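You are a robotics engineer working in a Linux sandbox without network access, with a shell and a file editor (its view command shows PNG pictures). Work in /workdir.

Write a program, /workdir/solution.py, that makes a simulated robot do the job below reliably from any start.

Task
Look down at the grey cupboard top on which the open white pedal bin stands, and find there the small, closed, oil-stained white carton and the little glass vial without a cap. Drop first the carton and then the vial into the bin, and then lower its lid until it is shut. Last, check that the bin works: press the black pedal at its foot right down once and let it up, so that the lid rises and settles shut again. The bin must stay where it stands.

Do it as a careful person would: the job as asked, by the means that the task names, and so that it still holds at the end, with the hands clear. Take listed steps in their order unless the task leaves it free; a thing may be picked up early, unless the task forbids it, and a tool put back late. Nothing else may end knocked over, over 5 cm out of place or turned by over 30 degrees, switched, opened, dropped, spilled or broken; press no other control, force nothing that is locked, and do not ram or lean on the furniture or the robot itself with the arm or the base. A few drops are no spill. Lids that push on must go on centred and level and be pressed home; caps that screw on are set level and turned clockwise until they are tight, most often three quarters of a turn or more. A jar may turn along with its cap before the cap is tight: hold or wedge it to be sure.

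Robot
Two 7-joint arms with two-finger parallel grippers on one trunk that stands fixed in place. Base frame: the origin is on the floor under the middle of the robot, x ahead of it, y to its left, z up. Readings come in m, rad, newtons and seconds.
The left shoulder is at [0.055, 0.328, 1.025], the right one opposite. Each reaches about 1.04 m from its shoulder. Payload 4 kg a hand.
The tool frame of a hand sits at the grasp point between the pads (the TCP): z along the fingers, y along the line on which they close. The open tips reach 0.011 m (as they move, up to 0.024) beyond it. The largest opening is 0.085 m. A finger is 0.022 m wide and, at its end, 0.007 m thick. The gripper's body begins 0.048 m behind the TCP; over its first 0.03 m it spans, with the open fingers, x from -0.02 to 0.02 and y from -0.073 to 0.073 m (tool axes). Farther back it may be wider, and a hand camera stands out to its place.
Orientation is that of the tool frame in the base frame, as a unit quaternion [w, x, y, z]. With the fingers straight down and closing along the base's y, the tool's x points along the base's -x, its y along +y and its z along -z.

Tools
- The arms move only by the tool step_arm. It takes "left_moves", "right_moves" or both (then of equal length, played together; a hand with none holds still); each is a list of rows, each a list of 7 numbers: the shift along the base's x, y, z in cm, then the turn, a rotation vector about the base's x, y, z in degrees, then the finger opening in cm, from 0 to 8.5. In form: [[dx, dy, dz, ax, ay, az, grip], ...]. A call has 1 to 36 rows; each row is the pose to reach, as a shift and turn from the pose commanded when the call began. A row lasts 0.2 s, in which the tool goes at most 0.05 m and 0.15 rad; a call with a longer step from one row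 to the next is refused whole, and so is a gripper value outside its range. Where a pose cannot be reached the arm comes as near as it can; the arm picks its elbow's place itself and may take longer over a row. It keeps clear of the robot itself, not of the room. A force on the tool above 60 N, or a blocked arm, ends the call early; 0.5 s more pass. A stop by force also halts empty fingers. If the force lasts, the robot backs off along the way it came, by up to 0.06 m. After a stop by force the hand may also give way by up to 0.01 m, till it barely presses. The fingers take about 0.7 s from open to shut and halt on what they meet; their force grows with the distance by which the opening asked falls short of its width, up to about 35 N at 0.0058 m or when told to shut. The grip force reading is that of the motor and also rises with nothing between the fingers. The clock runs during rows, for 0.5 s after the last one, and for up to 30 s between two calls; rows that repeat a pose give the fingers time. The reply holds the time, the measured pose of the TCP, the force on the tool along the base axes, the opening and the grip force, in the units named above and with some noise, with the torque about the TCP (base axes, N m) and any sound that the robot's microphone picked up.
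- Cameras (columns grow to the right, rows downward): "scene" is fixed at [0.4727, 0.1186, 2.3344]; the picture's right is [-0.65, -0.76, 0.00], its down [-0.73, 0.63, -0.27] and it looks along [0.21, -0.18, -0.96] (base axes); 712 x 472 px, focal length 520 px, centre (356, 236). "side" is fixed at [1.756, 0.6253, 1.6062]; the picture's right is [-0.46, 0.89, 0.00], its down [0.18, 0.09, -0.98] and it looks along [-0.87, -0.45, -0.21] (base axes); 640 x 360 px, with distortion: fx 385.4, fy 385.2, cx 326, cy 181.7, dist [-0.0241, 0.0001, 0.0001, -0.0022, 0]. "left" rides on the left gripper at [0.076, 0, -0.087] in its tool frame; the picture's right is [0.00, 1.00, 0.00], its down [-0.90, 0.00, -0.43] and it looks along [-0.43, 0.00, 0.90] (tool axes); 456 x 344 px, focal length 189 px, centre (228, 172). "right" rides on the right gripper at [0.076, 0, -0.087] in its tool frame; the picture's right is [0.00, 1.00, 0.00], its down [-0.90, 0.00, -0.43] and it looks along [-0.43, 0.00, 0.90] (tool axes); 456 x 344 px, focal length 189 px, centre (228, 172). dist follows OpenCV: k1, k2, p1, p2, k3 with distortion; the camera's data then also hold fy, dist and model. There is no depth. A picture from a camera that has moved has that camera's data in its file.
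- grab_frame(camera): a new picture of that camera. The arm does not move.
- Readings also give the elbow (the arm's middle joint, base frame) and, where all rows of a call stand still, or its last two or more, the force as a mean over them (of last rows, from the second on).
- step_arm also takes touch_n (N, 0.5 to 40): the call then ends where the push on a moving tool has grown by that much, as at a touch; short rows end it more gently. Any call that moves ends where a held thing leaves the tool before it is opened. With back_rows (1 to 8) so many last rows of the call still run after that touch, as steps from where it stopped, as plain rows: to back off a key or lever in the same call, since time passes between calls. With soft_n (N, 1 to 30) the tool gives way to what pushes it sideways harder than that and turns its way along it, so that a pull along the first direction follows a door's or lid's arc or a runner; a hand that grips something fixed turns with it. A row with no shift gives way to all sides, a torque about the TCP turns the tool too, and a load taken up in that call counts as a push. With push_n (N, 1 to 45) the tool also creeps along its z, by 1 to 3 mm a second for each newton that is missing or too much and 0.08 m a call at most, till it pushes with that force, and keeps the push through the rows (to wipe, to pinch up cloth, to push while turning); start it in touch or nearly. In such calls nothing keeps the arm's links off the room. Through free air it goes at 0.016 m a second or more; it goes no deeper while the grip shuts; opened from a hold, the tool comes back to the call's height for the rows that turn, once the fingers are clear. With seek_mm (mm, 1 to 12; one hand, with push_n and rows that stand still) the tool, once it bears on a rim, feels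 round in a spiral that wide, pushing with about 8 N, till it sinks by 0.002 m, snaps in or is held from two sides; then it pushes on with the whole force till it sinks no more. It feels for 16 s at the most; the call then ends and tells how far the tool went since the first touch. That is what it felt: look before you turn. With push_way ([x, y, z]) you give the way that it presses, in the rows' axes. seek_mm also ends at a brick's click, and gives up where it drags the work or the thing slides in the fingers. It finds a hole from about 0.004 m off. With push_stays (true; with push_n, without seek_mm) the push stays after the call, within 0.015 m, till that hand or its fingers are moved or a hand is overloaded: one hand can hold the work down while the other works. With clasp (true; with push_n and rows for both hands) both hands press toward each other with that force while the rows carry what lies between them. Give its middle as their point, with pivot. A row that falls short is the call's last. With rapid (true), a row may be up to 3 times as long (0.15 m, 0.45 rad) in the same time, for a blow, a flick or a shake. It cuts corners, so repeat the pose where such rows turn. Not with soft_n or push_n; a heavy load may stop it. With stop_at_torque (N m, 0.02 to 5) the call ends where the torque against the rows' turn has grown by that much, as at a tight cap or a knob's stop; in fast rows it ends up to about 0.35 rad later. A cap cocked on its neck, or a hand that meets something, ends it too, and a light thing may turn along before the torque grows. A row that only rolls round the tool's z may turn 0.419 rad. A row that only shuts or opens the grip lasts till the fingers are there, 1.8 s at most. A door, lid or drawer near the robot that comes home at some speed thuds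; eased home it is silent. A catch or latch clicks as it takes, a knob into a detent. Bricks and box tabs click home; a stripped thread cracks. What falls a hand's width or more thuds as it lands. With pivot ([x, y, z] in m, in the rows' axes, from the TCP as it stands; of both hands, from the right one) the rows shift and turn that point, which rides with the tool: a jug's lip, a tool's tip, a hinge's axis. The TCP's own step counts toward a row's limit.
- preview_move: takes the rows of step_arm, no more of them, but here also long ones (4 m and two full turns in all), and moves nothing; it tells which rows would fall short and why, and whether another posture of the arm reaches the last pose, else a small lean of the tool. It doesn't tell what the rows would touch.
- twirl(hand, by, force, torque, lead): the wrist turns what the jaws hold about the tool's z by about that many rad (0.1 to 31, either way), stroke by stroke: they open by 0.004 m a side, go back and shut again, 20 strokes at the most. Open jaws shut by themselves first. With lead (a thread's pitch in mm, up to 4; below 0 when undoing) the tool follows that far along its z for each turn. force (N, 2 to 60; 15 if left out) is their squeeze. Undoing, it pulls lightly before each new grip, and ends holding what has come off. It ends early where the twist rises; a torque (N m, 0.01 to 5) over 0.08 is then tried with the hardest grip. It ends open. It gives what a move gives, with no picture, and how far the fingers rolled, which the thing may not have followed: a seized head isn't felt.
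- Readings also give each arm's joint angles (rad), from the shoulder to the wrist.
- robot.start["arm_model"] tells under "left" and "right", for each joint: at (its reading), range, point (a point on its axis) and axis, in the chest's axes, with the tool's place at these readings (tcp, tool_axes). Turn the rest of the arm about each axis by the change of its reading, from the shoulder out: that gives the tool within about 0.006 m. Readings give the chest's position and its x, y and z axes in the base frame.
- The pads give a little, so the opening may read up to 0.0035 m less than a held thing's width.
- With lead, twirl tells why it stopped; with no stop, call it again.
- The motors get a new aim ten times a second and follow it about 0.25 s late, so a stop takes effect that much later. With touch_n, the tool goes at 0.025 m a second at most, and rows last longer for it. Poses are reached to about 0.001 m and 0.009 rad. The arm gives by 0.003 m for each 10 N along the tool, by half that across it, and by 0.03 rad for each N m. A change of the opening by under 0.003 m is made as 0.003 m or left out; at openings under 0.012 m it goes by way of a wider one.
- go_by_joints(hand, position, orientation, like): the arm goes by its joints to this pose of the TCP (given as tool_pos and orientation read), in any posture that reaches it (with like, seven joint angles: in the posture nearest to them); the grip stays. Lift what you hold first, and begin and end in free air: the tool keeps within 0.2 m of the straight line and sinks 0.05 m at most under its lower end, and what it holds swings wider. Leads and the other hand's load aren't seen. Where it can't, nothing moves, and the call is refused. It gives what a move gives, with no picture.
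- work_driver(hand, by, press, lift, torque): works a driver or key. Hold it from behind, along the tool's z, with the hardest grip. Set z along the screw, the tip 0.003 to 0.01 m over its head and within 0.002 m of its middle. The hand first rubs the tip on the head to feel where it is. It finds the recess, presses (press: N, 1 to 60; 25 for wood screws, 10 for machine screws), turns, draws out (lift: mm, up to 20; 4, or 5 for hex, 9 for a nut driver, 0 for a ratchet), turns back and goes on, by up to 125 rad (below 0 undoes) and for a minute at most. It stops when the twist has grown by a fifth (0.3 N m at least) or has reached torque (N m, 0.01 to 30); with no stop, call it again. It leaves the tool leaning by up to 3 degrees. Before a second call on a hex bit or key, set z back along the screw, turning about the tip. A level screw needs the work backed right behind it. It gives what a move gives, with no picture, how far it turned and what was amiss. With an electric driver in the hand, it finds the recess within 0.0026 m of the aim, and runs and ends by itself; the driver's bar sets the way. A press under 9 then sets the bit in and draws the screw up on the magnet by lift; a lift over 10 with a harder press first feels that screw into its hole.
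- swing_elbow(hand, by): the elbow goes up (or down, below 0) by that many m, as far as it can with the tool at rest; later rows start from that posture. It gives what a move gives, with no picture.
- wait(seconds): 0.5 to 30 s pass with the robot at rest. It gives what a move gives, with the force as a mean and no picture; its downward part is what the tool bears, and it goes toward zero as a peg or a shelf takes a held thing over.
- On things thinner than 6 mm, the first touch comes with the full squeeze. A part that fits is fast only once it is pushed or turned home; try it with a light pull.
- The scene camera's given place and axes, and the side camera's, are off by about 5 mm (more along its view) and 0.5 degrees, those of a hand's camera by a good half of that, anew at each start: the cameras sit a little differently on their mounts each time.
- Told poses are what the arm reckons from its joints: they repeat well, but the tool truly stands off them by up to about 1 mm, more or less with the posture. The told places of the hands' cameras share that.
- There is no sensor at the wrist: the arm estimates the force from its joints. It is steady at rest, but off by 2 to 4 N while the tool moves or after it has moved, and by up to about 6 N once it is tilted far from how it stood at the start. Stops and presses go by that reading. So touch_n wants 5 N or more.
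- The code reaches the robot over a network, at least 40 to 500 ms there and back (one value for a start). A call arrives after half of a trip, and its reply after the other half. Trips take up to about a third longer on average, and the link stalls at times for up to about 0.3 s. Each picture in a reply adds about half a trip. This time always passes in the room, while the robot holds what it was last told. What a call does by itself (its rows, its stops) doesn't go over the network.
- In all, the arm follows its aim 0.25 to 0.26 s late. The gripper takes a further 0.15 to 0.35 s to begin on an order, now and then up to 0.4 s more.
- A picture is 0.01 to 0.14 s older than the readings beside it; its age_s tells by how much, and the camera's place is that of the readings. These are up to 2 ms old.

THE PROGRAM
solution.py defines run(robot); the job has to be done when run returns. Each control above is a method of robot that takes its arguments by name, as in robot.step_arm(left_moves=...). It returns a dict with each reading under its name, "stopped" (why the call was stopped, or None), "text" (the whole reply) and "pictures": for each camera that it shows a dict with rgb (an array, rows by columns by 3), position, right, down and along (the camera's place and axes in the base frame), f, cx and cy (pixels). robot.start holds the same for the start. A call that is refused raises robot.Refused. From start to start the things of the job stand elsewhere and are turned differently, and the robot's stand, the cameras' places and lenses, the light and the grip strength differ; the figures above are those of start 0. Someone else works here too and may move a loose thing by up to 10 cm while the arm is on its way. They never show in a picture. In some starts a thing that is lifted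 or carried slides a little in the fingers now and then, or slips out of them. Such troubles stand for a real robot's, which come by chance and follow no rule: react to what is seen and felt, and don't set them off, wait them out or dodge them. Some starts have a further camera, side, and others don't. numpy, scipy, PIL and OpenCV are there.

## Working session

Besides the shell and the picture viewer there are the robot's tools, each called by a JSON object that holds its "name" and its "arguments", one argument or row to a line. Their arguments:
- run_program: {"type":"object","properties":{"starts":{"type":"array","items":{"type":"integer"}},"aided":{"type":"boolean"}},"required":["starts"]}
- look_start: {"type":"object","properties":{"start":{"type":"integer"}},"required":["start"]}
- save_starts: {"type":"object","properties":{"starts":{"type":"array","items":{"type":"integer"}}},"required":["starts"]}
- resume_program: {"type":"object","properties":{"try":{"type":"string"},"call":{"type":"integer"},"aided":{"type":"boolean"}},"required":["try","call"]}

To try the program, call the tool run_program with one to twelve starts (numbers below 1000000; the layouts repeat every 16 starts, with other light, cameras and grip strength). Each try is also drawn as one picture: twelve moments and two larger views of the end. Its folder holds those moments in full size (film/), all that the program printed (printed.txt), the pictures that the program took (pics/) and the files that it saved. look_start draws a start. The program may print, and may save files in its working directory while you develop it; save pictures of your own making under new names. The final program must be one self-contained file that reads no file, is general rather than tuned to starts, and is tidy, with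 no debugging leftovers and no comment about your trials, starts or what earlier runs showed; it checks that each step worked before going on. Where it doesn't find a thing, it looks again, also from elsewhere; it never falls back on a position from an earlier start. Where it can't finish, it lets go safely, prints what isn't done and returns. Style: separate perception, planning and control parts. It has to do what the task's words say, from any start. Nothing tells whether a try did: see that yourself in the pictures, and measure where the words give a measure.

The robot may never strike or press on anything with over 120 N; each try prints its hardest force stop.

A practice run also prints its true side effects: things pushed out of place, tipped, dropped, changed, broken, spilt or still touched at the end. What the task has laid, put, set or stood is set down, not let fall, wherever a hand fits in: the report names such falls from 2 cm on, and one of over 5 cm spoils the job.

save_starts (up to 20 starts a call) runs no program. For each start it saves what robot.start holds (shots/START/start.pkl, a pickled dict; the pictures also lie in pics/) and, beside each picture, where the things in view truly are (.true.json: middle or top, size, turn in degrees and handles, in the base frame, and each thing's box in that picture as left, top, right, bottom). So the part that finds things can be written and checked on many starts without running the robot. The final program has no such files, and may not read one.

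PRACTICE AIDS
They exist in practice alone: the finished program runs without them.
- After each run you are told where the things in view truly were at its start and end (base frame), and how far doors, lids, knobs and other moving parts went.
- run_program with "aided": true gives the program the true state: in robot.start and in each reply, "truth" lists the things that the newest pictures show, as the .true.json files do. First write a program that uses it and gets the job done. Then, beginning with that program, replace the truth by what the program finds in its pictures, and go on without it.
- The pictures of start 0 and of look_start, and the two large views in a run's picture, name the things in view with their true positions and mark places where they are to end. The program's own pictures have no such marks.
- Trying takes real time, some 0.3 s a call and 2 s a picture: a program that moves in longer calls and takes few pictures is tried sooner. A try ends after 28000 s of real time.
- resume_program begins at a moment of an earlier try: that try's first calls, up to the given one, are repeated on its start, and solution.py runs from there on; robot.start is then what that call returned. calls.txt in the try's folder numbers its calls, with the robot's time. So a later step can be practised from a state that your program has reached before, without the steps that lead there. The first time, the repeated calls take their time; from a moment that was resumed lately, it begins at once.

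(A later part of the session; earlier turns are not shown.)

View /workdir/v/a.png

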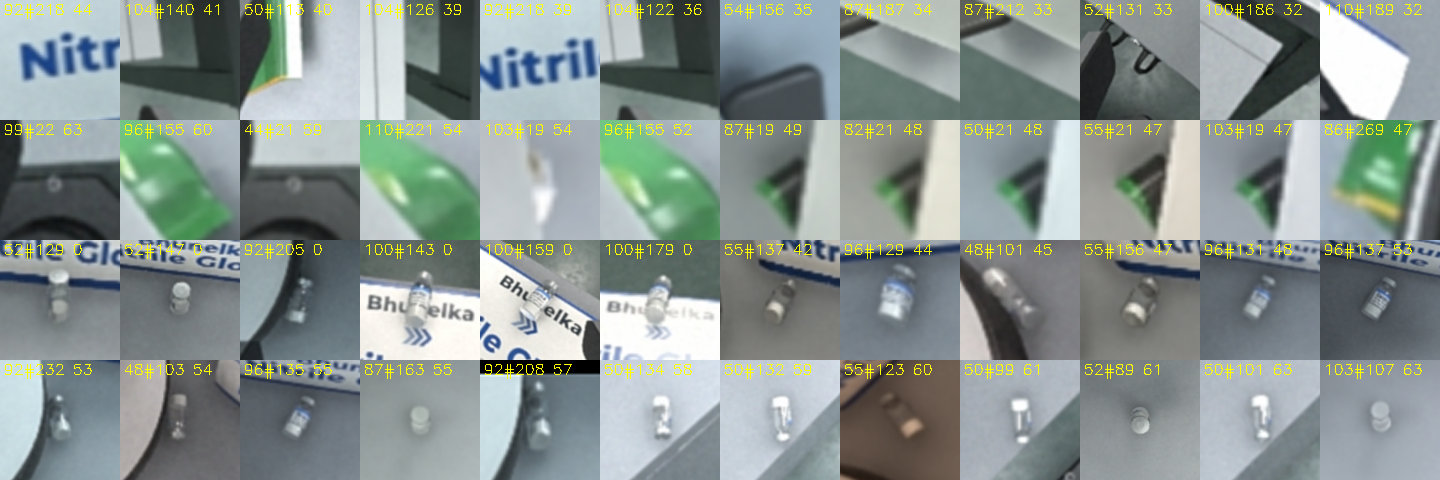

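```bash
cd /workdir; ls; cat build.sh; wc -l parts/*; cat parts/0_head.py; head -5 drop2.py
```

```text
W.pkl
__pycache__
build.sh
c.txt
cf.pkl
dev.py
drop.py
drop2.py
ds.py
firm.py
g1.py
g2.py
g3.py
geo.pkl
geo.py
lib.py
lidchk.py
log.pkl
logs.py
m1.txt
m2.txt
mock0.py
mont.py
mont2.py
o1.txt
o2.txt
parts
parts_v2
pics
rec_carton.pkl
rec_vial.pkl
replay.py
rp.py
runs
sheet.py
shim.py
shots
sol_aided_v1.py
sol_clean_v1.py
solution.py
start0
t1.py
t10.py
t11.py
t12.py
t13.py
t14.py
t15.py
t16.py
t17.py
t18.py
t19.py
t2.py
t20.py
t21.py
t22.py
t23.py
t24.py
t25.py
t26.py
t27.py
t28.py
t29.py
t3.py
t4.py
t5.py
t6.py
t7.py
t8.py
t9.py
tail.py
tr.py
v
vf.pkl
vial.txt
z.py
#!/bin/sh
cd /workdir; cat parts/0_head.py parts/1_perception.py parts/2_planning.py parts/3_control.py parts/4_job.py > solution.py
for f in "$@"; do cat $f >> solution.py; done
python3 -m py_compile solution.py && wc -l solution.py
  181 parts/0_head.py
  492 parts/1_perception.py
  462 parts/2_planning.py
  150 parts/3_control.py
  307 parts/4_job.py
  184 parts/old1a.txt
  179 parts/old1b.txt
 1955 total
"""Drop a carton and a vial into a pedal bin, lower its lid and try its pedal.

Parts: geometry, perception (pictures to places), planning (places to paths),
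control (paths to robot calls) and the job itself. Metres and radians throughout.
"""
from contextlib import suppress
from dataclasses import dataclass, replace
from itertools import compress, product

import cv2
import numpy as np
from scipy import ndimage
from scipy.spatial.transform import Rotation

HANDS = ("left", "right")
UP = np.array([0.0, 0.0, 1.0])
DEG = np.pi / 180

# Sizes of the things of the job.
CUPBOARD_SIZE = (0.955, 0.555, 0.86)        # the height is measured again together with the bin
BIN_RADIUS = 0.125
BIN_INNER_RADIUS = 0.11
BIN_HEIGHT = 0.345
HINGE_HEIGHT = 0.349
LID_OPEN = 94 * DEG
LID_DOME = 0.03
TAB_LENGTH, TAB_WIDTH = 0.024, 0.08
PEDAL_NEAR, PEDAL_FAR, PEDAL_WIDTH = 0.128, 0.176, 0.09
PEDAL_HEIGHT, PEDAL_TRAVEL = 0.044, 0.028
CARTON_SIZE, UPENDED_CARTON_SIZE = (0.118, 0.038, 0.041), (0.041, 0.038, 0.118)
VIAL_SIZE, LYING_VIAL_SIZE = (0.016, 0.016, 0.034), (0.034, 0.016, 0.016)
VIAL_TOP_RADIUS = 0.0068

# Sizes of the robot.
FINGER_WIDTH, FINGER_THICKNESS = 0.022, 0.007
FULL_OPENING = 0.085
CAMERA_IN_TOOL = np.array([0.076, 0.0, -0.087])
HEAD = np.array([-0.03, 0.0, 1.56])


class Trouble(Exception):
    """A step could not be done."""


# ---------------------------------------------------------------- geometry

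def unit(v):
    v = np.asarray(v, float)
    return v / np.linalg.norm(v, axis=-1, keepdims=True)


def level(azimuth):
    """Horizontal unit vector(s) at this azimuth."""
    return np.stack([np.cos(azimuth), np.sin(azimuth), np.zeros_like(azimuth, float)], -1)


def azimuth_of(v):
    return np.arctan2(v[..., 1], v[..., 0])


def wrapped(angle, period=2 * np.pi):
    return (angle + period / 2) % period - period / 2


def turned(rotvec):
    return Rotation.from_rotvec(rotvec).as_matrix()


def turn_between(a, b):
    """Rotation vector(s), in base axes, from orientation a to b."""
    return Rotation.from_matrix(b @ np.swapaxes(a, -1, -2)).as_rotvec()


def tool_frame(pointing, closing):
    """Tool orientation with its z along pointing and its y as near to closing as can be."""
    z = unit(pointing)
    x = unit(np.cross(closing, z))
    return np.column_stack([x, np.cross(z, x), z])


def leaning(azimuth, tilt, flip):
    """Tool tilted from straight down toward an azimuth, closing level; flip is 1 or -1."""
    pointing = np.sin(tilt) * level(azimuth) - np.cos(tilt) * UP
    return tool_frame(pointing, flip * level(azimuth + np.pi / 2))


@dataclass(frozen=True)
class Bin:
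    foot: np.ndarray        # middle of its underside, on the cupboard top
    heading: float          # azimuth from there toward the pedal
    lid: float = LID_OPEN

    @property
    def pose(self):
        return np.append(self.foot, self.heading)

    @property
    def front(self):
        return level(self.heading)

    @property
    def across(self):
        return level(self.heading + np.pi / 2)

    @property
    def mouth(self):
        return self.foot + BIN_HEIGHT * UP

    @property
    def pedal(self):
        return self.foot + (PEDAL_NEAR + PEDAL_FAR) / 2 * self.front + PEDAL_HEIGHT * UP

    def lid_frame(self, angle=None):
        """Middle of the lid's underside, the way from there to its tab, and its normal."""
        angle = self.lid if angle is None else angle
        outward = np.cos(angle) * self.front + np.sin(angle) * UP
        normal = np.cos(angle) * UP - np.sin(angle) * self.front
        hinge = self.foot - BIN_RADIUS * self.front + HINGE_HEIGHT * UP
        return hinge + BIN_RADIUS * outward, outward, normal

    def wall_distance(self, points):
        d = points - self.mouth
        radial = np.hypot(d[..., 0], d[..., 1])
        beside = np.maximum(radial - BIN_RADIUS, BIN_INNER_RADIUS - radial)
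        return np.hypot(np.maximum(beside, 0), np.maximum(d[..., 2], 0))

    def lid_distance(self, points):
        middle, outward, normal = self.lid_frame()
        d = points - middle
        along, side, above = d @ outward, d @ self.across, d @ normal
        radial = np.hypot(along, side)
        thickness = LID_DOME * (1 - 0.5 * np.minimum(radial / BIN_RADIUS, 1) ** 2)
        disc = np.hypot(np.maximum(radial - BIN_RADIUS, 0),
                        np.maximum(np.maximum(above - thickness, -above), 0))
        tab = np.hypot(np.maximum(np.abs(along - BIN_RADIUS) - TAB_LENGTH, 0),
                       np.hypot(np.maximum(np.abs(side) - TAB_WIDTH / 2, 0), above))
        return np.minimum(disc, tab)

    def pedal_distance(self, points):
        d = points - self.pedal
        outside = np.stack([np.abs(d @ self.front) - (PEDAL_FAR - PEDAL_NEAR) / 2,
                            np.abs(d @ self.across) - PEDAL_WIDTH / 2, d[..., 2]], -1)
        return np.linalg.norm(np.maximum(outside, 0), axis=-1)

    def hides(self, eye, points):
        """Whether the bin or its lid stands between the eye and each of the points."""
        ray = points - eye
        flat, offset = ray[..., :2], self.foot[:2] - eye[:2]
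        square = np.maximum((flat ** 2).sum(-1), 1e-12)
        nearest = flat @ offset / square
        half = np.sqrt(np.maximum(nearest ** 2 - (offset @ offset - (BIN_RADIUS + 0.005) ** 2) / square, 0))
        leaves = np.minimum(nearest + half, 1)
        body = (half > 0) & (nearest - half < 1) & (leaves > 0) \
            & (eye[2] + leaves * ray[..., 2] < self.mouth[2] + 0.005)
        middle, _, normal = self.lid_frame()
        shares = (middle - eye) @ normal / (ray @ normal + 1e-9), ray @ (middle - eye) / (ray ** 2).sum(-1)
        return body | (self.lid_distance(eye + np.clip(shares, 0, 1)[..., None] * ray) < 0.018).any(0)


@dataclass(frozen=True)
class Thing:
    name: str
    foot: np.ndarray        # middle of where it rests
    yaw: float              # azimuth of its length
    size: tuple             # length, width and height as it rests

    @property
    def middle(self):
        return self.foot + self.size[2] / 2 * UP

    @property
    def round(self):
        return self.size[0] == self.size[1]

    def distance(self, points):
        """Horizontal distance of points from its footprint."""
        d = points - self.foot
        along = np.abs(d @ level(self.yaw)) - self.size[0] / 2
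        side = np.abs(d @ level(self.yaw + np.pi / 2)) - self.size[1] / 2
        return np.hypot(np.maximum(along, 0), np.maximum(side, 0))

DROPS={'carton':3,'vial':0}; RANGE=(0.7,1.1)
_carry=Job.carry
def _truth(s,name):
    key={'vial':'capless vial','carton':'oil-stained carton'}[name]
    for n,k,x in s.body.robot.log[::-1][:40]:
```

```bash
cd /workdir; cat parts/4_job.py
```

```text
# ---------------------------------------------------------------- the job

LIKELY, SURE, STILL_THERE = 0.4, 0.5, 0.15      # scores of a thing: worth a look, found, found where expected


def times_among(thing, others):
    return sum(np.linalg.norm(thing.foot - other.foot) < 0.015 for other in others)


class Job:
    def __init__(self, robot):
        self.body = Body(robot)
        self.rng = np.random.default_rng(0)
        self.bin = self.top = None
        self.overviews = []
        self.parked = {}        # the balls of each arm in its parking place
        self.at_work = None     # the hand that is away from there

    # ------------------------------------------------------------ getting about

    def room(self, hand, **changes):
        other = HANDS[1 - HANDS.index(hand)]
        return Room(self.bin, self.top, self.parked.get(other) or self.body.balls(other), **changes)

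    def options(self, hand, plans, rooms):
        return feasible(self.body.arms[hand], hand, self.body.posture(hand), plans, rooms)

    def begin(self, plans):
        """Bring an open hand to the first pose of the best plan that it can get to; return that plan, or None."""
        for plan in sorted(plans, key=lambda plan: plan.cost)[:12]:
            hand = plan.hand
            if self.at_work not in (None, hand):
                self.park(self.at_work)
            route = joint_route(self.body.arms[hand], self.room(hand), self.body.posture(hand), plan.first, self.rng)
            if route is None:
                continue
            self.at_work = hand
            stopped = self.body.travel(hand, route, plan.poses[0])
            if not stopped:
                self.body.set_fingers(hand, FULL_OPENING)
                return plan
            if stopped != REFUSED:
                raise Trouble(f"the {hand} arm was stopped on its way ({stopped})")
        return None

    def begin_work(self, what, make_plans):
        """Begin the best plan of either hand, for the bin where it is then seen to stand."""
        for _ in range(3):
            for clutter_height in CLUTTER_HEIGHTS:
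                plan = self.begin([plan for hand in HANDS
                                   for plan in make_plans(hand, self.room(hand, clutter_height=clutter_height))])
                if plan:
                    break
            else:
                raise Trouble(f"there is no free way to the {what}")
            if not has_moved(self.body.fixed_views(), self.bin):
                return plan
            self.survey()
        raise Trouble("the bin does not stay in place")

    def park(self, hand):
        if not self.begin(self.options(hand, park_plans(self.body.arms[hand]), [self.room(hand)])):
            raise Trouble(f"there is no free way back for the {hand} arm")
        self.parked[hand], self.at_work = self.body.balls(hand), None

    def clear_hands(self):
        if self.at_work:
            self.park(self.at_work)

    def look(self, target, distances, slants, hands=HANDS):
        """A hand camera's view of a point, from one of the distances and slants (degrees), or None."""
        plan = self.begin([plan for hand in hands for plan in self.options(
            hand, look_plans(self.body.arms[hand], self.bin, target, distances, np.array(slants) * DEG),
            [self.room(hand)])])
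        return plan and self.body.view(plan.hand)

    # ------------------------------------------------------------ the bin and the cupboard top

    def survey(self):
        """Find the bin, measure it from near, set the cameras right and map the top."""
        body, lid = self.body, self.bin.lid if self.bin else LID_OPEN
        self.bin = find_bin([body.view(hand) for hand in HANDS] + body.fixed_views(), lid)
        self.clear_hands()
        for hand in HANDS:
            if hand not in self.parked:
                self.park(hand)
        for slants in ((50, 60), (40, 30), (25, 60)):
            self.overviews = self.views_round_bin("left", 1, slants) + self.views_round_bin("right", -1, slants)
            self.clear_hands()
            fixed = body.fixed_views()
            if self.overviews:
                self.bin, score = fit_bin(self.overviews, self.bin, 0.001)
                if score > 0.27:
                    break
            self.bin = find_bin(self.overviews + fixed, lid)
        else:
            raise Trouble("the bin was not found")
        offsets = [fixed_camera_offset(view, self.bin) for view in fixed]
        for camera, offset in zip(body.fixed_cameras, offsets):
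            body.camera_offsets[camera] += offset
        self.top = TopMap(self.bin, [fixed[0].shifted(offsets[0])] + self.overviews)

    def views_round_bin(self, hand, side, slants):
        """Views of the bin and of the top on one side of it, by which the hand's camera is also set right."""
        body, foot = self.body, self.bin.foot
        sights = [(body.view(hand), body.pose(hand))]
        for aim in ((foot + 0.19 * UP, (0.46, 0.5, 0.42), slants),
                    (foot + 0.28 * level(azimuth_of(foot) + side * np.pi / 2), (0.5, 0.56), (20, 30, 40))):
            view = self.look(*aim, [hand])
            if view:
                sights.append((view, body.pose(hand)))
        offset = hand_camera_offset(sights)
        body.camera_offsets[hand] += offset
        return [view.shifted(rot @ offset) for view, (_, rot) in sights[1:]]

    def shows_in_bin(self, name):
        view = self.look(self.bin.foot + 0.03 * UP, (0.5, 0.55), (5, 12, 20))
        return bool(view) and lies_in_bin(view, self.bin, name)

    def measure_lid(self):
        """Take over the lid's angle from the fixed cameras, or else from a hand's."""
        angle = lid_angle(self.body.fixed_views(), self.bin)
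        if angle is None:
            view = self.look(self.bin.mouth, (0.45, 0.5), (45, 35))
            angle = view and lid_angle([view], self.bin)
        if angle is None:
            raise Trouble("the lid cannot be seen")
        self.bin = replace(self.bin, lid=angle)

    # ------------------------------------------------------------ the carton and the vial

    def dispose(self, name):
        """Drop a thing into the bin, taking it up anew where it is moved, missed or lost."""
        thing, fell_at_bin, misses = None, False, []
        for _ in range(12):
            thing = self.locate(name, thing, [missed for missed in misses if times_among(missed, misses) > 2])
            if thing is None:
                if fell_at_bin or self.shows_in_bin(name):
                    return
                raise Trouble(f"the {name} was not found")
            plan = self.begin_work(name, lambda hand, room: self.pick_plans(hand, room, thing))
            grip = self.close_in(plan, thing, trusted=times_among(thing, misses) > 0)
            if not (grip and self.take_hold(plan, thing, grip)):
                self.body.move(plan.hand, plan.poses[:1])
                misses.append(thing)
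                continue
            thuds = self.body.thuds
            released, fell_at_bin = self.carry(plan, grip)
            if fell_at_bin and (self.shows_in_bin(name) or released and self.body.thuds > thuds):
                return
        raise Trouble(f"the {name} could not be brought into the bin")

    def locate(self, name, last, phantoms):
        """The thing as a hand's camera shows it from near, or None: likely places first, then the whole top."""
        views = [self.body.view("scene")] + ([] if last else self.overviews)
        likely = [entry for view in views for entry in find_things(name, self.top, self.top.read(view), LIKELY)]
        first = ([last] if last else []) + [thing for thing, _ in sorted(likely, key=lambda entry: -entry[1])[:4]]
        for slants, sure in (((15, 30, 45), SURE), ((35, 45, 20), LIKELY)):
            spots, visited = [thing.foot for thing in first] + self.top.spots(), []
            while spots and len(visited) < 20:
                spot = spots.pop(0)
                if any(np.linalg.norm(spot - other) < 0.05 for other in visited):
                    continue
                visited.append(spot)
                view = self.look(spot + 0.02 * UP, (0.28, 0.35, 0.45), slants)
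                reading = view and self.top.read(view)
                found = find_things(name, self.top, reading, LIKELY) if view else []
                found = [entry for entry in found if not times_among(entry[0], phantoms)]
                if found and found[0][1] >= sure and np.linalg.norm(found[0][0].foot - spot) < 0.08:
                    self.top.renew(reading, found[0][0])
                    return found[0][0]
                spots = [thing.foot for thing, _ in found[:2]] + spots
        return None

    def pick_plans(self, hand, room, thing):
        """Ways to pick a thing up and carry it; where none is easy, also ways to drag the carton to a better place."""
        arm, plans = self.body.arms[hand], []
        for grip in grips_for(thing):
            narrow = replace(room, opening=grip.opening)
            rooms = [room] + [replace(narrow, touches=("top",))] * 2
            grips = self.options(hand, grip_plans(arm, self.bin, thing, grip), rooms)
            plans += with_carry(arm, narrow, thing, grips[:40])
            if any(plan.cost < 3.5 for plan in plans):
                return plans
        if thing.size == CARTON_SIZE:
            plans += self.options(hand, drag_plans(arm, self.top, thing), [room] + [replace(room, opening=0)] * 3)
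        return plans

    def close_in(self, plan, thing, trusted):
        """Come near the thing, keeping it in view; return the pose at which to take hold of it, or None.

        A thing is trusted where it has been found twice in the same place: it need not be made out again.
        """
        body, hand, grip = self.body, plan.hand, plan.poses[2]
        for distance in (HOVER, NEAR):
            if distance < HOVER and body.move(hand, [backed_off(grip, distance)]):
                return None
            found = find_things(thing.name, self.top, self.top.read(body.view(hand)), STILL_THERE)
            seen = [other for other, _ in found if np.linalg.norm(other.foot - thing.foot) < 0.12]
            if seen and stands_as(thing, seen[0]):
                grip = following(plan.poses[2], thing, seen[0])
            elif not trusted:
                return None
        return grip

    def take_hold(self, plan, thing, grip):
        """Grip the thing, or drag it where that is the plan; tell whether it is held."""
        body, hand = self.body, plan.hand
        body.set_fingers(hand, plan.opening)
        body.move(hand, [backed_off(grip, NEAR - 0.015), grip], touch_n=10)
        if np.linalg.norm(body.pose(hand)[0] - grip[0]) > 0.006:
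            return False
        if plan.opening == 0:
            body.drag(hand, plan.poses[4][0] - plan.poses[3][0])
        elif body.squeeze(hand, thing):
            return True
        body.set_fingers(hand, plan.opening)
        return False

    def carry(self, plan, grip):
        """Take the gripped thing into the bin's mouth and let go.

        Tell whether it was held all the way, and whether it left the hand over the bin.
        """
        body, hand = self.body, plan.hand
        way = plan.poses[3:]
        for leg, pose in enumerate(way):
            stopped = body.move(hand, [pose])
            held = body.grips(hand)
            if stopped or not held:
                break
        off_centre = np.linalg.norm((body.pose(hand)[0] - self.bin.mouth)[:2])
        if held and off_centre > 0.04:
            body.move(hand, way[:leg][::-1] + [raised(grip, 0.03)])
            body.move(hand, [grip], touch_n=8)
            body.set_fingers(hand, plan.opening)
            body.move(hand, plan.poses[:1])
            return False, False
        body.set_fingers(hand, plan.opening)
        body.move(hand, [way[min(leg, 2)]])
        body.wait(1 if held else 4)
        return held, off_centre < BIN_RADIUS + 0.02

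    # ------------------------------------------------------------ the lid and the pedal

    def shut_lid(self):
        body = self.body
        for _ in range(3):
            plan = self.begin_work("lid", lambda hand, room: self.options(hand, lid_plans(self.bin), lid_rooms(room)))
            body.set_fingers(plan.hand, FORK_OPENING)
            for legs, pace in FORK_PACES:
                if body.move(plan.hand, plan.poses[legs], pace):
                    body.move(plan.hand, [backed_off(body.pose(plan.hand), 0.09)])
                    break
            self.bin = replace(self.bin, lid=lid_angle(body.fixed_views(), self.bin) or 0.0)
            self.clear_hands()
            self.measure_lid()
            if self.bin.lid == 0:
                return
        raise Trouble("the lid stays open")

    def try_pedal(self):
        """Press the pedal once; a second time only where the first missed it and the lid did not stir."""
        body = self.body
        for _ in range(2):
            plan = self.begin_work("pedal", lambda hand, room: self.options(hand, pedal_plans(self.bin), pedal_rooms(room)))
            hand, (away, over) = plan.hand, plan.poses[:2]
            body.set_fingers(hand, 0.0)
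            bottomed, lid = False, 0.0
            if not body.move(hand, [over], touch_n=12):
                depth, bottomed = body.press_pedal(hand)
                lid = lid_angle(body.fixed_views(), self.bin)
                body.release_pedal(hand, depth)
            body.move(hand, [away])
            self.clear_hands()
            if bottomed or lid != 0:
                break
            self.survey()
        if not bottomed:
            raise Trouble("the pedal was not felt to go right down")
        if lid == 0:
            raise Trouble("the lid did not rise")
        self.measure_lid()
        if self.bin.lid != 0:
            self.shut_lid()
            raise Trouble("the lid did not settle shut by itself")


def run(robot):
    job = Job(robot)
    steps = {"find the bin": job.survey,
             "drop the carton into it": lambda: job.dispose("carton"),
             "drop the vial into it": lambda: job.dispose("vial"),
             "lower its lid": job.shut_lid,
             "check its pedal": job.try_pedal,
             "clear the hands": job.clear_hands}
    try:
        for name, step in list(steps.items()):
            step()
            del steps[name]
        print("The job is done.")
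    except Trouble as trouble:
        print(f"Stopped, as {trouble}. Not done: {', '.join(steps)}.")
        with suppress(Trouble):
            job.clear_hands()
```

```bash
cd /workdir; cat parts/1_perception.py
```

```text
# ---------------------------------------------------------------- perception: pictures and outlines

# What the open gripper covers of its own camera's picture: one half, in focal lengths from the centre.
GRIPPER_IN_PICTURE = np.array([(0, 0.61), (0.24, 0.61), (0.41, 0.7), (0.41, 0.62), (0.32, 0.4), (0.32, 0.11),
                               (0.58, 0.11), (0.7, 0.33), (0.86, 0.41), (1, 0.38), (1.6, 0.72), (1.6, 1.5), (0, 1.5)])
CLEAR_EDGE, FAINT_EDGE = 0.3, 0.06      # steps in log lightness: black against light, and light against grey


@dataclass(frozen=True)
class View:
    """A picture with its camera."""
    colour: np.ndarray      # logarithms of red, green and blue
    grey: np.ndarray        # their mean
    free: np.ndarray        # 1 where the robot does not cover the picture
    eye: np.ndarray
    axes: np.ndarray        # rows: right, down, along
    lens: np.ndarray        # fx, fy, cx, cy

    def project(self, points):
        """Pixels of the points, far outside the picture for those behind the camera."""
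        local = (points - self.eye) @ self.axes.T
        return self.lens[2:] + self.lens[:2] * local[..., :2] / np.maximum(local[..., 2:], 1e-3)

    def sample(self, image, points, how=cv2.INTER_LINEAR):
        """Values of an image at rows and columns of points, 0 outside it."""
        return cv2.remap(image, self.project(points).astype(np.float32), None, how)

    def shifted(self, offset):
        return replace(self, eye=self.eye + offset)

    def shows(self, points):
        return self.sample(self.free, points, cv2.INTER_NEAREST) > 0

    def pixel_size(self, point):
        return np.linalg.norm(point - self.eye) / self.lens[0]

    def along_sight(self, points, height):
        """Where the lines of sight through the points reach a height."""
        rays = points - self.eye
        return self.eye + rays * (height - self.eye[2]) / np.minimum(rays[..., 2:], -1e-3)


def make_view(picture, arms, on_hand, offset):
    """arms holds balls (centres and radii) that may cover the picture; offset corrects the camera's place."""
    rgb = np.ascontiguousarray(picture["rgb"], np.uint8)
    fx, fy, cx, cy = lens = np.array([picture["f"], picture.get("fy", picture["f"]), picture["cx"], picture["cy"]])
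    free = np.zeros(rgb.shape[:2], np.uint8)
    free[3:-3, 3:-3] = 1
    if picture.get("dist") is not None:
        matrix = np.array([[fx, 0, cx], [0, fy, cy], [0, 0, 1]])
        rgb, free = (cv2.undistort(image, matrix, np.array(picture["dist"], float)) for image in (rgb, free))
    colour = np.log(cv2.GaussianBlur(rgb.astype(np.float32), (0, 0), 0.6) + 25)
    view = View(colour, colour.mean(2), free, np.array(picture["position"]) + offset,
                np.array([picture["right"], picture["down"], picture["along"]]), lens)
    for centres, radii in arms:
        depths = (centres - view.eye) @ view.axes[2]
        for centre, radius, depth, pixel in zip(centres, radii, depths, view.project(centres)):
            if depth > 2 * radius:
                size = fx * (radius + 0.008) * np.linalg.norm(centre - view.eye) / depth ** 2
                cv2.circle(free, np.rint(pixel).astype(int).tolist(), int(size), 0, -1)
    if on_hand:
        for side in (1, -1):
            cv2.fillPoly(free, [np.rint(lens[2:] + lens[:2] * GRIPPER_IN_PICTURE * (side, 1)).astype(np.int32)], 0)
    return view


def edge(points, lighter, facing=0):
    """An outline: for each point, in a thing's own frame, its place, the way to the edge's lighter side
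    and the way it faces (0 where it shows from all sides)."""
    return np.stack(np.broadcast_arrays(points, unit(lighter), facing), 1)


def straight_edge(start, end, count, lighter, facing=0):
    return edge(np.linspace(start, end, count + 2)[1:-1], lighter, facing)


def circle(count, gap=0.0):
    """Level unit vectors all round, but for a gap on both sides of x."""
    return level(np.linspace(gap, 2 * np.pi - gap, count, endpoint=gap > 0))


def oriented(outline, poses):
    """An outline turned by the yaw of each of the poses (x, y, z, yaw)."""
    return np.moveaxis(np.tensordot(outline, turned(poses[:, 3:] * UP), (-1, -1)), -2, 0)


def edge_strengths(view, outline, poses, reach, half):
    """For each pose and point, the step in lightness across the edge (-1 to 1), and whether it is in view."""
    points, ways, facing = np.moveaxis(oriented(outline, poses), 2, 0)
    points = points + poses[:, None, :3]
    ways = ways * max(reach, view.pixel_size(points[0].mean(0)))
    shown = view.shows(points + ways) & view.shows(points - ways) & (((view.eye - points) * facing).sum(-1) >= 0)
    steps = (view.sample(view.grey, points + ways) - view.sample(view.grey, points - ways)) * shown
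    return steps / (np.abs(steps) + half), shown


def support(views, outline, poses, reach, half, signed=True):
    """How well the views bear out an outline at each pose, up to 1; a step of the size half counts half."""
    strengths, shown = map(np.hstack, zip(*(edge_strengths(view, outline, poses, reach, half) for view in views)))
    return (strengths if signed else np.abs(strengths)).sum(1) / np.maximum(shown.sum(1), 0.3 * len(outline))


def fitted(views, outline, pose, freedom, reaches, half, signed=True):
    """Climb to the best supported pose, from coarse to fine; freedom scales the steps in x, y, z and yaw."""
    moves = 0.6 * np.array(list(product(*[(0, -step, step) if step else (0,) for step in freedom])))
    for reach in reaches:
        for _ in range(6):
            scores = support(views, outline, pose + reach * moves, reach, half, signed)
            pose = pose + reach * moves[scores.argmax()]
            if scores.argmax() == 0:
                break
    return pose, scores.max()


def hand_camera_offset(sights):
    """How far a hand's camera sits off its told place, in the tool frame.

    It is read from where the open fingertips show in the (view, tool pose) pairs.
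    """
    side, inner, outer, tip = FINGER_WIDTH / 2, FULL_OPENING / 2, FULL_OPENING / 2 + FINGER_THICKNESS, 0.0095
    finger = np.vstack([straight_edge((side, inner, tip), (side, outer, tip), 5, (1, 0, 1)),
                        straight_edge((side, inner, tip), (-side, inner, tip), 8, (0, -1, 1)),
                        straight_edge((-side, inner, tip), (-side, inner, tip - 0.034), 10, (-1, -1, 0)),
                        straight_edge((side, outer, tip), (side, outer, tip - 0.012), 5, (1, 1, 0))])
    views = [replace(view, eye=(view.eye - at) @ rot, axes=view.axes @ rot, free=np.ones_like(view.free))
             for view, (at, rot) in sights]
    pose, _ = fitted(views, np.vstack([finger, finger * (1, -1, 1)]), np.zeros(4), (1, 1, 1, 0),
                     (0.004, 0.002, 0.001, 0.0004), CLEAR_EDGE)
    return -pose[:3]


# ---------------------------------------------------------------- perception: the bin

def body_outline(is_open):
    """The black bands at the bin's foot and rim, and the edge of its black inside."""
    ring = circle(48)
    wall = (BIN_RADIUS - 0.002) * ring
    bands = [edge(wall + 0.022 * UP, UP - ring, ring), edge(wall + (BIN_HEIGHT - 0.007) * UP, ring - UP, ring)]
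    return np.vstack(bands + [edge(wall - 0.0055 * ring + BIN_HEIGHT * UP, ring, UP)] * is_open)


def pedal_outline():
    side, root, height, facing = PEDAL_WIDTH / 2, PEDAL_NEAR + 0.015, PEDAL_HEIGHT - 0.003, (1, 0, 0.1)
    return np.vstack([
        straight_edge((PEDAL_NEAR, -side, PEDAL_HEIGHT), (PEDAL_NEAR, side, PEDAL_HEIGHT), 6, (-1, 0, 1), facing),
        straight_edge((PEDAL_FAR, -side, height), (PEDAL_FAR, side, height), 8, (1, 0, 0), facing),
        straight_edge((root, side, height), (PEDAL_FAR, side, height), 6, (0, 1, 0), facing),
        straight_edge((root, -side, height), (PEDAL_FAR, -side, height), 6, (0, -1, 0), facing)])


def lid_outline(angle):
    """The white lid's rim, its two faces as they show from the side, and its dark tab."""
    middle, outward, normal = Bin(np.zeros(3), 0.0).lid_frame(angle)
    rim, inner = circle(30, 25 * DEG), BIN_RADIUS / 2 * circle(10)
    near, far, side = BIN_RADIUS, BIN_RADIUS + TAB_LENGTH, TAB_WIDTH / 2
    outline = np.vstack([edge(BIN_RADIUS * rim, -rim), edge(inner, UP), edge(inner + 0.8 * LID_DOME * UP, -UP),
                         straight_edge((near, -side, 0), (near, side, 0), 5, (-1, 0, 0)),
                         straight_edge((far, -side, 0), (far, side, 0), 5, (1, 0, 0)),
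                         straight_edge((near, side, 0), (far, side, 0), 3, (0, 1, 0)),
                         straight_edge((near, -side, 0), (far, -side, 0), 3, (0, -1, 0))])
    outline = outline @ np.array([outward, (0, 1, 0), normal])
    outline[:, 0] += middle
    return outline


def bin_outline(lid):
    return np.vstack([body_outline(lid > 0), pedal_outline(), lid_outline(lid)])


def fit_bin(views, guess, finest):
    """The bin that stands near a guess, at whatever heading, and its support."""
    place, _ = fitted(views, body_outline(guess.lid > 0), guess.pose, (1, 1, 1, 0), (0.024, 0.012, 0.006), CLEAR_EDGE)
    outline, poses = bin_outline(guess.lid), place + np.outer(np.arange(0, 360, 3) * DEG, (0, 0, 0, 1))
    totals = sum(edge_strengths(view, outline, poses, 0.008, CLEAR_EDGE)[0].sum(1) for view in views)
    pose, score = fitted(views, outline, poses[totals.argmax()], (1, 1, 1, 6), np.geomspace(0.008, finest, 4), CLEAR_EDGE)
    return replace(guess, foot=pose[:3], heading=wrapped(pose[3])), score


def find_bin(views, lid):
    """The bin to a few centimetres, sought wherever the arms reach."""
    places = np.array(list(product(np.arange(0.3, 1.05, 0.02), np.arange(-0.8, 0.8, 0.02), CUPBOARD_SIZE[2:], [0])))
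    scores = support(views, body_outline(lid > 0), places, 0.02, 2 * CLEAR_EDGE)
    found = []
    for _ in range(3):
        place = places[scores.argmax()]
        scores[np.linalg.norm(places - place, axis=1) < 0.08] = -1
        found.append(fit_bin(views, Bin(place[:3], 0.0, lid), 0.006))
    return max(found, key=lambda entry: entry[1])[0]


def fixed_camera_offset(view, bin_):
    """The shift of a fixed camera that brings the bin in its picture to where it is known to stand."""
    pose, score = fitted([view], bin_outline(bin_.lid), bin_.pose, (1, 1, 1, 0), (0.024, 0.012, 0.006, 0.003), CLEAR_EDGE)
    return (bin_.foot - pose[:3]) * (score > 0.25)


def has_moved(views, bin_):
    """Whether the views show the bin clearly away from where it is held to stand."""
    outline = body_outline(False)
    poses = bin_.pose + np.array(list(product(*[np.arange(-0.12, 0.121, 0.006)] * 2, [0], [0])))
    scores = support(views, outline, poses, 0.005, CLEAR_EDGE)
    here = np.linalg.norm(poses - bin_.pose, axis=1) < 0.013
    return scores.max() > max(1.5 * scores[here].max(), 0.2)


def lid_angle(views, bin_):
    """0 where white covers the black mouth, else the raised lid's angle; None where the mouth is out of view."""
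    ring = circle(24)
    mouth = bin_.mouth + np.linspace(0.2, 0.8, 5)[:, None, None] * BIN_RADIUS * ring
    round_foot = bin_.foot + (BIN_RADIUS + np.linspace(0.03, 0.09, 5))[:, None, None] * ring
    black = []
    for view in views:
        beside = view.shows(round_foot) & ~bin_.hides(view.eye, round_foot)
        if beside.any() and unit(view.eye - bin_.mouth)[2] > 0.5:
            grey_top = np.median(view.sample(view.grey, round_foot)[beside])
            black += list(view.sample(view.grey, mouth)[view.shows(mouth)] < grey_top - 0.35)
    if len(black) < 40:
        return None
    if np.mean(black) < 0.1:
        return 0.0
    angles = np.arange(40, 96, 2) * DEG
    return max(angles, key=lambda angle: support(views, lid_outline(angle), bin_.pose[None], 0.006, CLEAR_EDGE)[0])


def lies_in_bin(view, bin_, name):
    """Whether a light patch of the thing's size shows on the bin's black floor, beside the pedal's lever."""
    step = 0.002
    along, side = np.meshgrid(*[np.arange(-0.13, 0.13, step)] * 2)
    cells = bin_.foot + 0.04 * UP + along[..., None] * bin_.front + side[..., None] * bin_.across
    floor = view.shows(cells) & (np.hypot(along, side) < 0.103) & ((along < 0.04) | (np.abs(side) > 0.02))
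    disc = cv2.getStructuringElement(cv2.MORPH_ELLIPSE, (31, 31))
    light = cv2.morphologyEx(view.sample(view.grey, cells), cv2.MORPH_TOPHAT, disc) > 0.25
    areas = np.bincount(ndimage.label(floor & light)[0].ravel())[1:] * step ** 2
    least, most = (0.0015, 0.012) if name == "carton" else (0.0002, 0.0012)
    return bool(((areas > least) & (areas < most)).any())


# ---------------------------------------------------------------- perception: the cupboard top

CELL = 0.003


def opened(cells, radius):
    """The cells without the parts that are too narrow to hold a disc of this radius."""
    size = 2 * round(radius / CELL) + 1
    disc = cv2.getStructuringElement(cv2.MORPH_ELLIPSE, (size, size))
    return cv2.morphologyEx(np.uint8(cells), cv2.MORPH_OPEN, disc) > 0


def distance_to(cells):
    return np.minimum(cv2.distanceTransform(np.uint8(~cells), cv2.DIST_L2, 5) * CELL, 2)


@dataclass(frozen=True)
class Reading:
    """What one view tells of each cell of the cupboard top."""
    view: View
    shown: np.ndarray       # in the picture, and not at a grazing angle
    seen: np.ndarray        # not hidden by the bin, either
    bare: np.ndarray
    covered: np.ndarray     # by something well larger than the vial
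    lightness: np.ndarray   # against that of the bare top
    tint: np.ndarray        # red, green and blue, likewise


class TopMap:
    """The cupboard top as a grid of cells round the bin: how far it goes, and where it is clear."""

    def __init__(self, bin_, views):
        """Grow the bare top from the bin's foot through the views."""
        steps = np.arange(-0.78, 0.78, CELL)
        self.bin = bin_
        self.cells = bin_.foot + np.stack(np.meshgrid(steps, steps, [0], indexing="ij"), -1)[:, :, 0]
        radial = np.linalg.norm(self.cells - bin_.foot, axis=-1)
        self.round_bin = radial < BIN_RADIUS + 0.07
        self.at_bin = (radial < BIN_RADIUS + 0.02) | (bin_.pedal_distance(self.cells + PEDAL_HEIGHT * UP) < 0.025)
        self.clear, self.beyond = np.zeros_like(self.at_bin), np.zeros_like(radial)
        votes = np.zeros_like(radial)
        for view in views:
            reading = self.read(view)
            votes += reading.bare - 0.3 * (reading.seen & ~reading.bare)
            self.clear |= reading.bare
        self.cupboard = self.fit_cupboard(votes)
        within = self.cupboard.distance(self.cells) == 0
        self.clear &= within
        if self.clear.sum() * CELL ** 2 < 0.05:
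            raise Trouble("the cupboard top was not made out")
        self.beyond = distance_to(within) - distance_to(~within)
        self.to_clutter = self.measure_clutter()

    def fit_cupboard(self, votes):
        """The cupboard, placed and turned so that its top takes in the most votes."""
        fits, size = [], np.rint(np.divide(CUPBOARD_SIZE[:2], 2 * CELL)).astype(int)
        for yaw in np.arange(0, 180, 1.5) * DEG:
            cells = self.bin.foot + (self.cells[::2, ::2] - self.bin.foot) @ turned(yaw * UP).T
            sums = ndimage.uniform_filter(self.at(votes, cells), size, mode="constant")
            fits.append((sums.max(), Thing("cupboard", cells.reshape(-1, 3)[sums.argmax()], yaw, CUPBOARD_SIZE)))
        return max(fits, key=lambda fit: fit[0])[1]

    def measure_clutter(self):
        return distance_to(opened(~self.clear & ~self.at_bin & (self.beyond < -0.025), 0.011))

    def at(self, grid, points):
        index = np.clip(np.rint((points[..., :2] - self.cells[0, 0, :2]) / CELL).astype(int), 0, len(grid) - 1)
        return grid[index[..., 0], index[..., 1]]

    def spots(self):
        """Places to look at that together cover the top."""
        shares = np.array(list(product((-0.125, 0.125, -0.375, 0.375), (-0.25, 0.25), [0])))
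        spots = self.cupboard.foot + shares * CUPBOARD_SIZE @ turned(self.cupboard.yaw * UP).T
        return [spot for spot in spots if not self.at(self.at_bin, spot)]

    def read(self, view):
        """The bare top is the smooth stretch of the picture that reaches, and looks like, the clear cells."""
        smooth = cv2.GaussianBlur(view.colour, (0, 0), 1.1)
        slope = np.sqrt(sum(np.square(part) for part in np.gradient(smooth, axis=(0, 1))).mean(2))
        flat = cv2.morphologyEx(np.uint8((slope < 0.012) & (view.free > 0)), cv2.MORPH_OPEN, np.ones((3, 3)))
        patches = cv2.dilate(np.float32(cv2.connectedComponents(flat, connectivity=4)[1]), np.ones((5, 5)))
        rays = view.eye - self.cells
        steep = rays[..., 2] > 0.5 * np.hypot(rays[..., 0], rays[..., 1])
        shown = view.shows(self.cells) & steep & (self.beyond < 0.05)
        seen = shown.copy()
        seen[shown] = ~self.bin.hides(view.eye, self.cells[shown])
        patches = view.sample(patches, self.cells, cv2.INTER_NEAREST).astype(int) * seen
        colours = view.sample(smooth, self.cells)
        usable = (patches > 0) & ~self.at_bin
        known = usable & (distance_to(~self.clear) > 0.015 if self.clear.any() else self.round_bin)
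        if known.sum() < 100:
            return Reading(view, *np.zeros((5, *seen.shape), bool), np.zeros_like(colours))
        colours -= np.percentile(colours[known], 65, axis=0)
        lightness = colours.mean(-1)
        tint = colours - lightness[..., None]
        alike = (patches > 0) & (np.abs(tint).max(-1) < 0.07) & (np.abs(lightness) < 0.5)
        seeds = (known | usable & self.round_bin) & alike & (np.abs(lightness) < 0.12)
        areas = np.bincount(patches.ravel()) * CELL ** 2
        bare = ((np.bincount(patches[seeds], minlength=len(areas)) > 30) & (areas > 0.008))[patches] & alike
        covered = opened(seen & ~bare & (self.beyond < -0.03), 0.012 + 2.5 * view.pixel_size(self.cells[known][0]))
        return Reading(view, shown, seen, bare, covered, lightness, tint)

    def renew(self, reading, thing):
        """Take over what a close view shows round a thing that is to be picked up."""
        itself = [thing.distance(reading.view.along_sight(self.cells, thing.foot[2] + share * thing.size[2])) < 0.022
                  for share in (0, 0.5, 1)]
        blocked = reading.covered & (thing.distance(self.cells) < 0.15)
        self.clear = (self.clear | reading.bare) & ~blocked | np.any(itself, 0)
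        self.to_clutter = self.measure_clutter()


# ---------------------------------------------------------------- perception: the carton and the vial

# How the carton may rest: its size, its slope, how high its middle is raised by what lies under it, and the odds.
CARTON_RESTS = ((CARTON_SIZE, 0, 0, 1), (UPENDED_CARTON_SIZE, 0, 0, 0.75),
                (CARTON_SIZE, 29 * DEG, 0.027, 0.85), (CARTON_SIZE, 0, PEDAL_HEIGHT, 0.85))


def box_outline(size, slope=0):
    """The edges of a box's top, and then in the same order those of its underside."""
    length, width, height = size
    corners = np.array([(1, 1, 0), (-1, 1, 0), (-1, -1, 0), (1, -1, 0), (1, 1, 0)]) * (length / 2, width / 2, 0)
    waist = np.vstack([straight_edge(a, b, 4 + int(np.linalg.norm(b - a) / 0.02), -(a + b), a + b)
                       for a, b in zip(corners, corners[1:])])
    half = np.outer((1, 0, 0), height / 2 * UP)
    return np.vstack([edge(waist[:, 0], waist[:, 1]) + half, waist - half]) @ turned((0, slope, 0)) + half


def carton_looks(top, reading, outline, poses):
    """For each pose, how far the box's top is white or stained, times how far what lies round it is grey."""
    view, feet, height = reading.view, poses[:, None, :3], top.bin.foot[2]
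    upper, lower = np.split(oriented(outline, poses), 2, axis=1)
    facing = ((view.eye - feet) * lower[:, :, 2]).sum(-1, keepdims=True) > 0
    margin = 0.01 + 4 * view.pixel_size(poses[0, :3])
    outer = view.along_sight(feet + np.where(facing, lower[:, :, 0], upper[:, :, 0]) - margin * upper[:, :, 1], height)
    inner = feet + 0.65 * upper[:, :, 0] + 0.35 * upper[:, :, 0].mean(1, keepdims=True)
    outside_bin = np.linalg.norm((inner - top.bin.foot)[..., :2], axis=-1).min(1) > BIN_RADIUS
    inner = view.along_sight(inner, height)
    around = np.maximum(np.median(top.at(reading.lightness, outer), 1, keepdims=True), -0.18)
    red, green, _ = tint = np.moveaxis(top.at(reading.tint, inner), -1, 0)
    white = (top.at(reading.lightness, inner) > around + 0.03) & (np.abs(tint).max(0) < 0.1) & (green < 0.05)
    right_colour = top.at(reading.shown & ~reading.bare, inner) & (white | (red > np.maximum(0.08, 1.5 * green)))
    neutral = reading.seen & (top.beyond < -0.02) & (np.abs(reading.tint).max(-1) < 0.07)
    room = np.select([reading.bare | neutral & (reading.lightness < 0.03), neutral], [1, -1], 0.6)
    return outside_bin * right_colour.mean(1) * np.maximum(top.at(room, outer).mean(1), 0)


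def find_cartons(top, reading):
    """What may be the carton, however it rests, each with a score of up to 1."""
    view, found = reading.view, []
    pale = (distance_to(reading.bare | ~reading.shown) > 0.008) & (reading.lightness > -0.15)
    cells = top.cells[::3, ::3][top.beyond[::3, ::3] < 0.01]
    for size, slope, rise, odds in CARTON_RESTS:
        outline, crowns = box_outline(size, slope), cells + (rise + size[2]) * UP
        places = cells[top.at(pale, view.along_sight(crowns, top.bin.foot[2])) & ~top.bin.hides(view.eye, crowns)]
        if not len(places):
            continue
        yaws = np.arange(0, 360 if slope else 180, 12) * DEG
        poses = np.array([(*place, yaw) for place in places + rise * UP for yaw in yaws])
        scores = carton_looks(top, reading, outline, poses)
        best = np.argsort(-scores)[:800]
        poses, scores = poses[best], scores[best] * support([view], outline, poses[best], 0.006, FAINT_EDGE, False)
        for _ in range(3):
            pose, freedom = poses[scores.argmax()], (1, 1, 0, 2 / size[0])
            scores[np.linalg.norm(poses[:, :3] - pose[:3], axis=1) < 0.06] = 0
            pose, edges = fitted([view], outline, pose, freedom, (0.006, 0.003, 0.0015), FAINT_EDGE, False)
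            lighter = support([view], np.split(outline, 2)[0], pose[None], 0.0015, FAINT_EDGE)[0]
            looks = carton_looks(top, reading, outline, pose[None])[0]
            score = odds * (0.7 * edges + 0.3 * lighter) * looks
            found.append((score, np.sqrt(odds) * edges, Thing("carton", pose[:3], pose[3], size)))
    return without_rivals(view, found)


def without_rivals(view, found):
    """Of (score, fit, thing) that show in one place, the thing that fits best, with the best score."""
    found, kept = sorted(found, key=lambda entry: -entry[0]), []
    while found:
        best, _, first = found[0]
        same = [np.linalg.norm(view.along_sight(thing.middle, first.middle[2]) - first.middle) < 0.06
                for _, _, thing in found]
        rivals = [entry for entry in compress(found, same) if entry[0] >= min(best, 0.5 * best)]
        kept.append((max(rivals, key=lambda entry: entry[1])[2], best))
        found = list(compress(found, np.logical_not(same)))
    return kept


def fit_vial(view, cell, size, outline, yaws, signed):
    """Pose and support of a vial whose middle shows at about this cell."""
    foot = view.along_sight(cell, cell[2] + size[2] / 2) - size[2] / 2 * UP
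    step = 0.003 if signed else 0.002
    poses = np.append(foot, 0) + list(product(*[np.arange(-0.015, 0.016, step)] * 2, [0], yaws))
    scores = sum(support([view], outline, poses, step, FAINT_EDGE, how) for how in {signed, True})
    return fitted([view], outline, poses[scores.argmax()], (1, 1, 0, 60 * signed), (0.0015, 0.001), FAINT_EDGE, signed)


def vial_at(top, view, cell, busy):
    """The vial that best explains a spot, and its score.

    A lying one shows as two light blocks, its powder and its lip; an upright one as a light disc over its foot.
    """
    def quiet_rays(pose, size):
        middle = view.along_sight(pose[:3] + size[2] / 2 * UP, cell[2])
        rays = middle + np.linspace(0.022, 0.046, 4)[:, None, None] * circle(32)
        return np.maximum(1 - top.at(busy, rays).min(0) / top.at(busy, cell), 0)

    ends = [np.split(box_outline((length, width, 0.009)), 2)[0] + np.diag([along, 0, 0])
            for along, length, width in ((-0.0125, 0.008, 0.014), (0.015, 0.004, 0.011))]
    pose, _ = fit_vial(view, cell, LYING_VIAL_SIZE, np.vstack(ends), np.arange(0, 360, 15) * DEG, True)
    shines = [support([view], end, pose[None], 0.002, FAINT_EDGE)[0] for end in ends]
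    if min(shines) > 0.55:
        score = np.mean(shines) * quiet_rays(pose, LYING_VIAL_SIZE).mean()
        return Thing("vial", pose[:3], pose[3], LYING_VIAL_SIZE), score
    ring = circle(20)
    crown = edge(VIAL_TOP_RADIUS * ring + VIAL_SIZE[2] * UP, -ring)
    foot = edge(VIAL_SIZE[0] / 2 * ring, -ring, ring)[::2]
    pose, edges = fit_vial(view, cell, VIAL_SIZE, np.vstack([crown, foot]), [0], False)
    shine = edge_strengths(view, crown, pose[None], 0.002, FAINT_EDGE)[0][0]
    all_round = (ndimage.uniform_filter1d(shine, 5, mode="wrap").min() + shine.mean()) / 2
    return Thing("vial", pose[:3], 0.0, VIAL_SIZE), max(edges * quiet_rays(pose, VIAL_SIZE).min(), all_round)


def find_vials(top, reading):
    """What may be the vial, each with a score of up to 1: small spots on the grey with edges in all directions."""
    view, found = reading.view, []
    if not reading.bare.any():
        return []
    down, right = np.gradient(view.grey)
    damping, on_top = (np.hypot(down, right) + 0.03) ** 2, distance_to(~reading.seen) > 0.004
    a, b, c = (cv2.GaussianBlur(view.sample(part / damping, top.cells) * on_top, (0, 0), 0.007 / CELL)
               for part in (down * down, down * right, right * right))
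    spotted = (a + c) / 2 - np.hypot((a - c) / 2, b)
    peaks = (spotted == ndimage.maximum_filter(spotted, 11)) & (spotted > 2 * np.median(spotted[reading.bare]) + 0.008)
    pedal = top.bin.pedal_distance(view.along_sight(top.cells, top.bin.pedal[2])) < 0.005
    peaks &= on_top & (top.beyond < 0.01) & (distance_to(pedal | ~view.shows(top.cells)) > 0.015)
    past_clutter = np.min([top.at(top.to_clutter, view.along_sight(top.cells, top.bin.foot[2] + height))
                           for height in (0, 0.035, 0.07)], 0) > 0.006
    alone = past_clutter | (distance_to(reading.covered) > 0.02)
    grey = (np.abs(reading.lightness + 0.1) < 0.45) & (np.abs(reading.tint).max(-1) < 0.07)
    grey = np.where(on_top & (top.beyond < 0), grey, 0.75)
    for cell in top.cells[peaks & (alone | (distance_to(reading.bare) < 0.025))]:
        among_grey = top.at(grey, cell + 0.03 * circle(20)).mean()
        if among_grey > 0.6:
            vial, score = vial_at(top, view, cell, a + c)
            beside_clutter = top.at(top.to_clutter, vial.foot) > 0 and (score > 0.65 or not vial.round)
            if top.at(top.beyond, vial.foot) < 0 and (top.at(alone, cell) or beside_clutter):
                found.append((vial, among_grey * score))
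    return found


def find_things(name, top, reading, least):
    """(thing, score) for what scores at least so much, best first."""
    found = (find_cartons if name == "carton" else find_vials)(top, reading)
    return sorted((entry for entry in found if entry[1] >= least), key=lambda entry: -entry[1])
```

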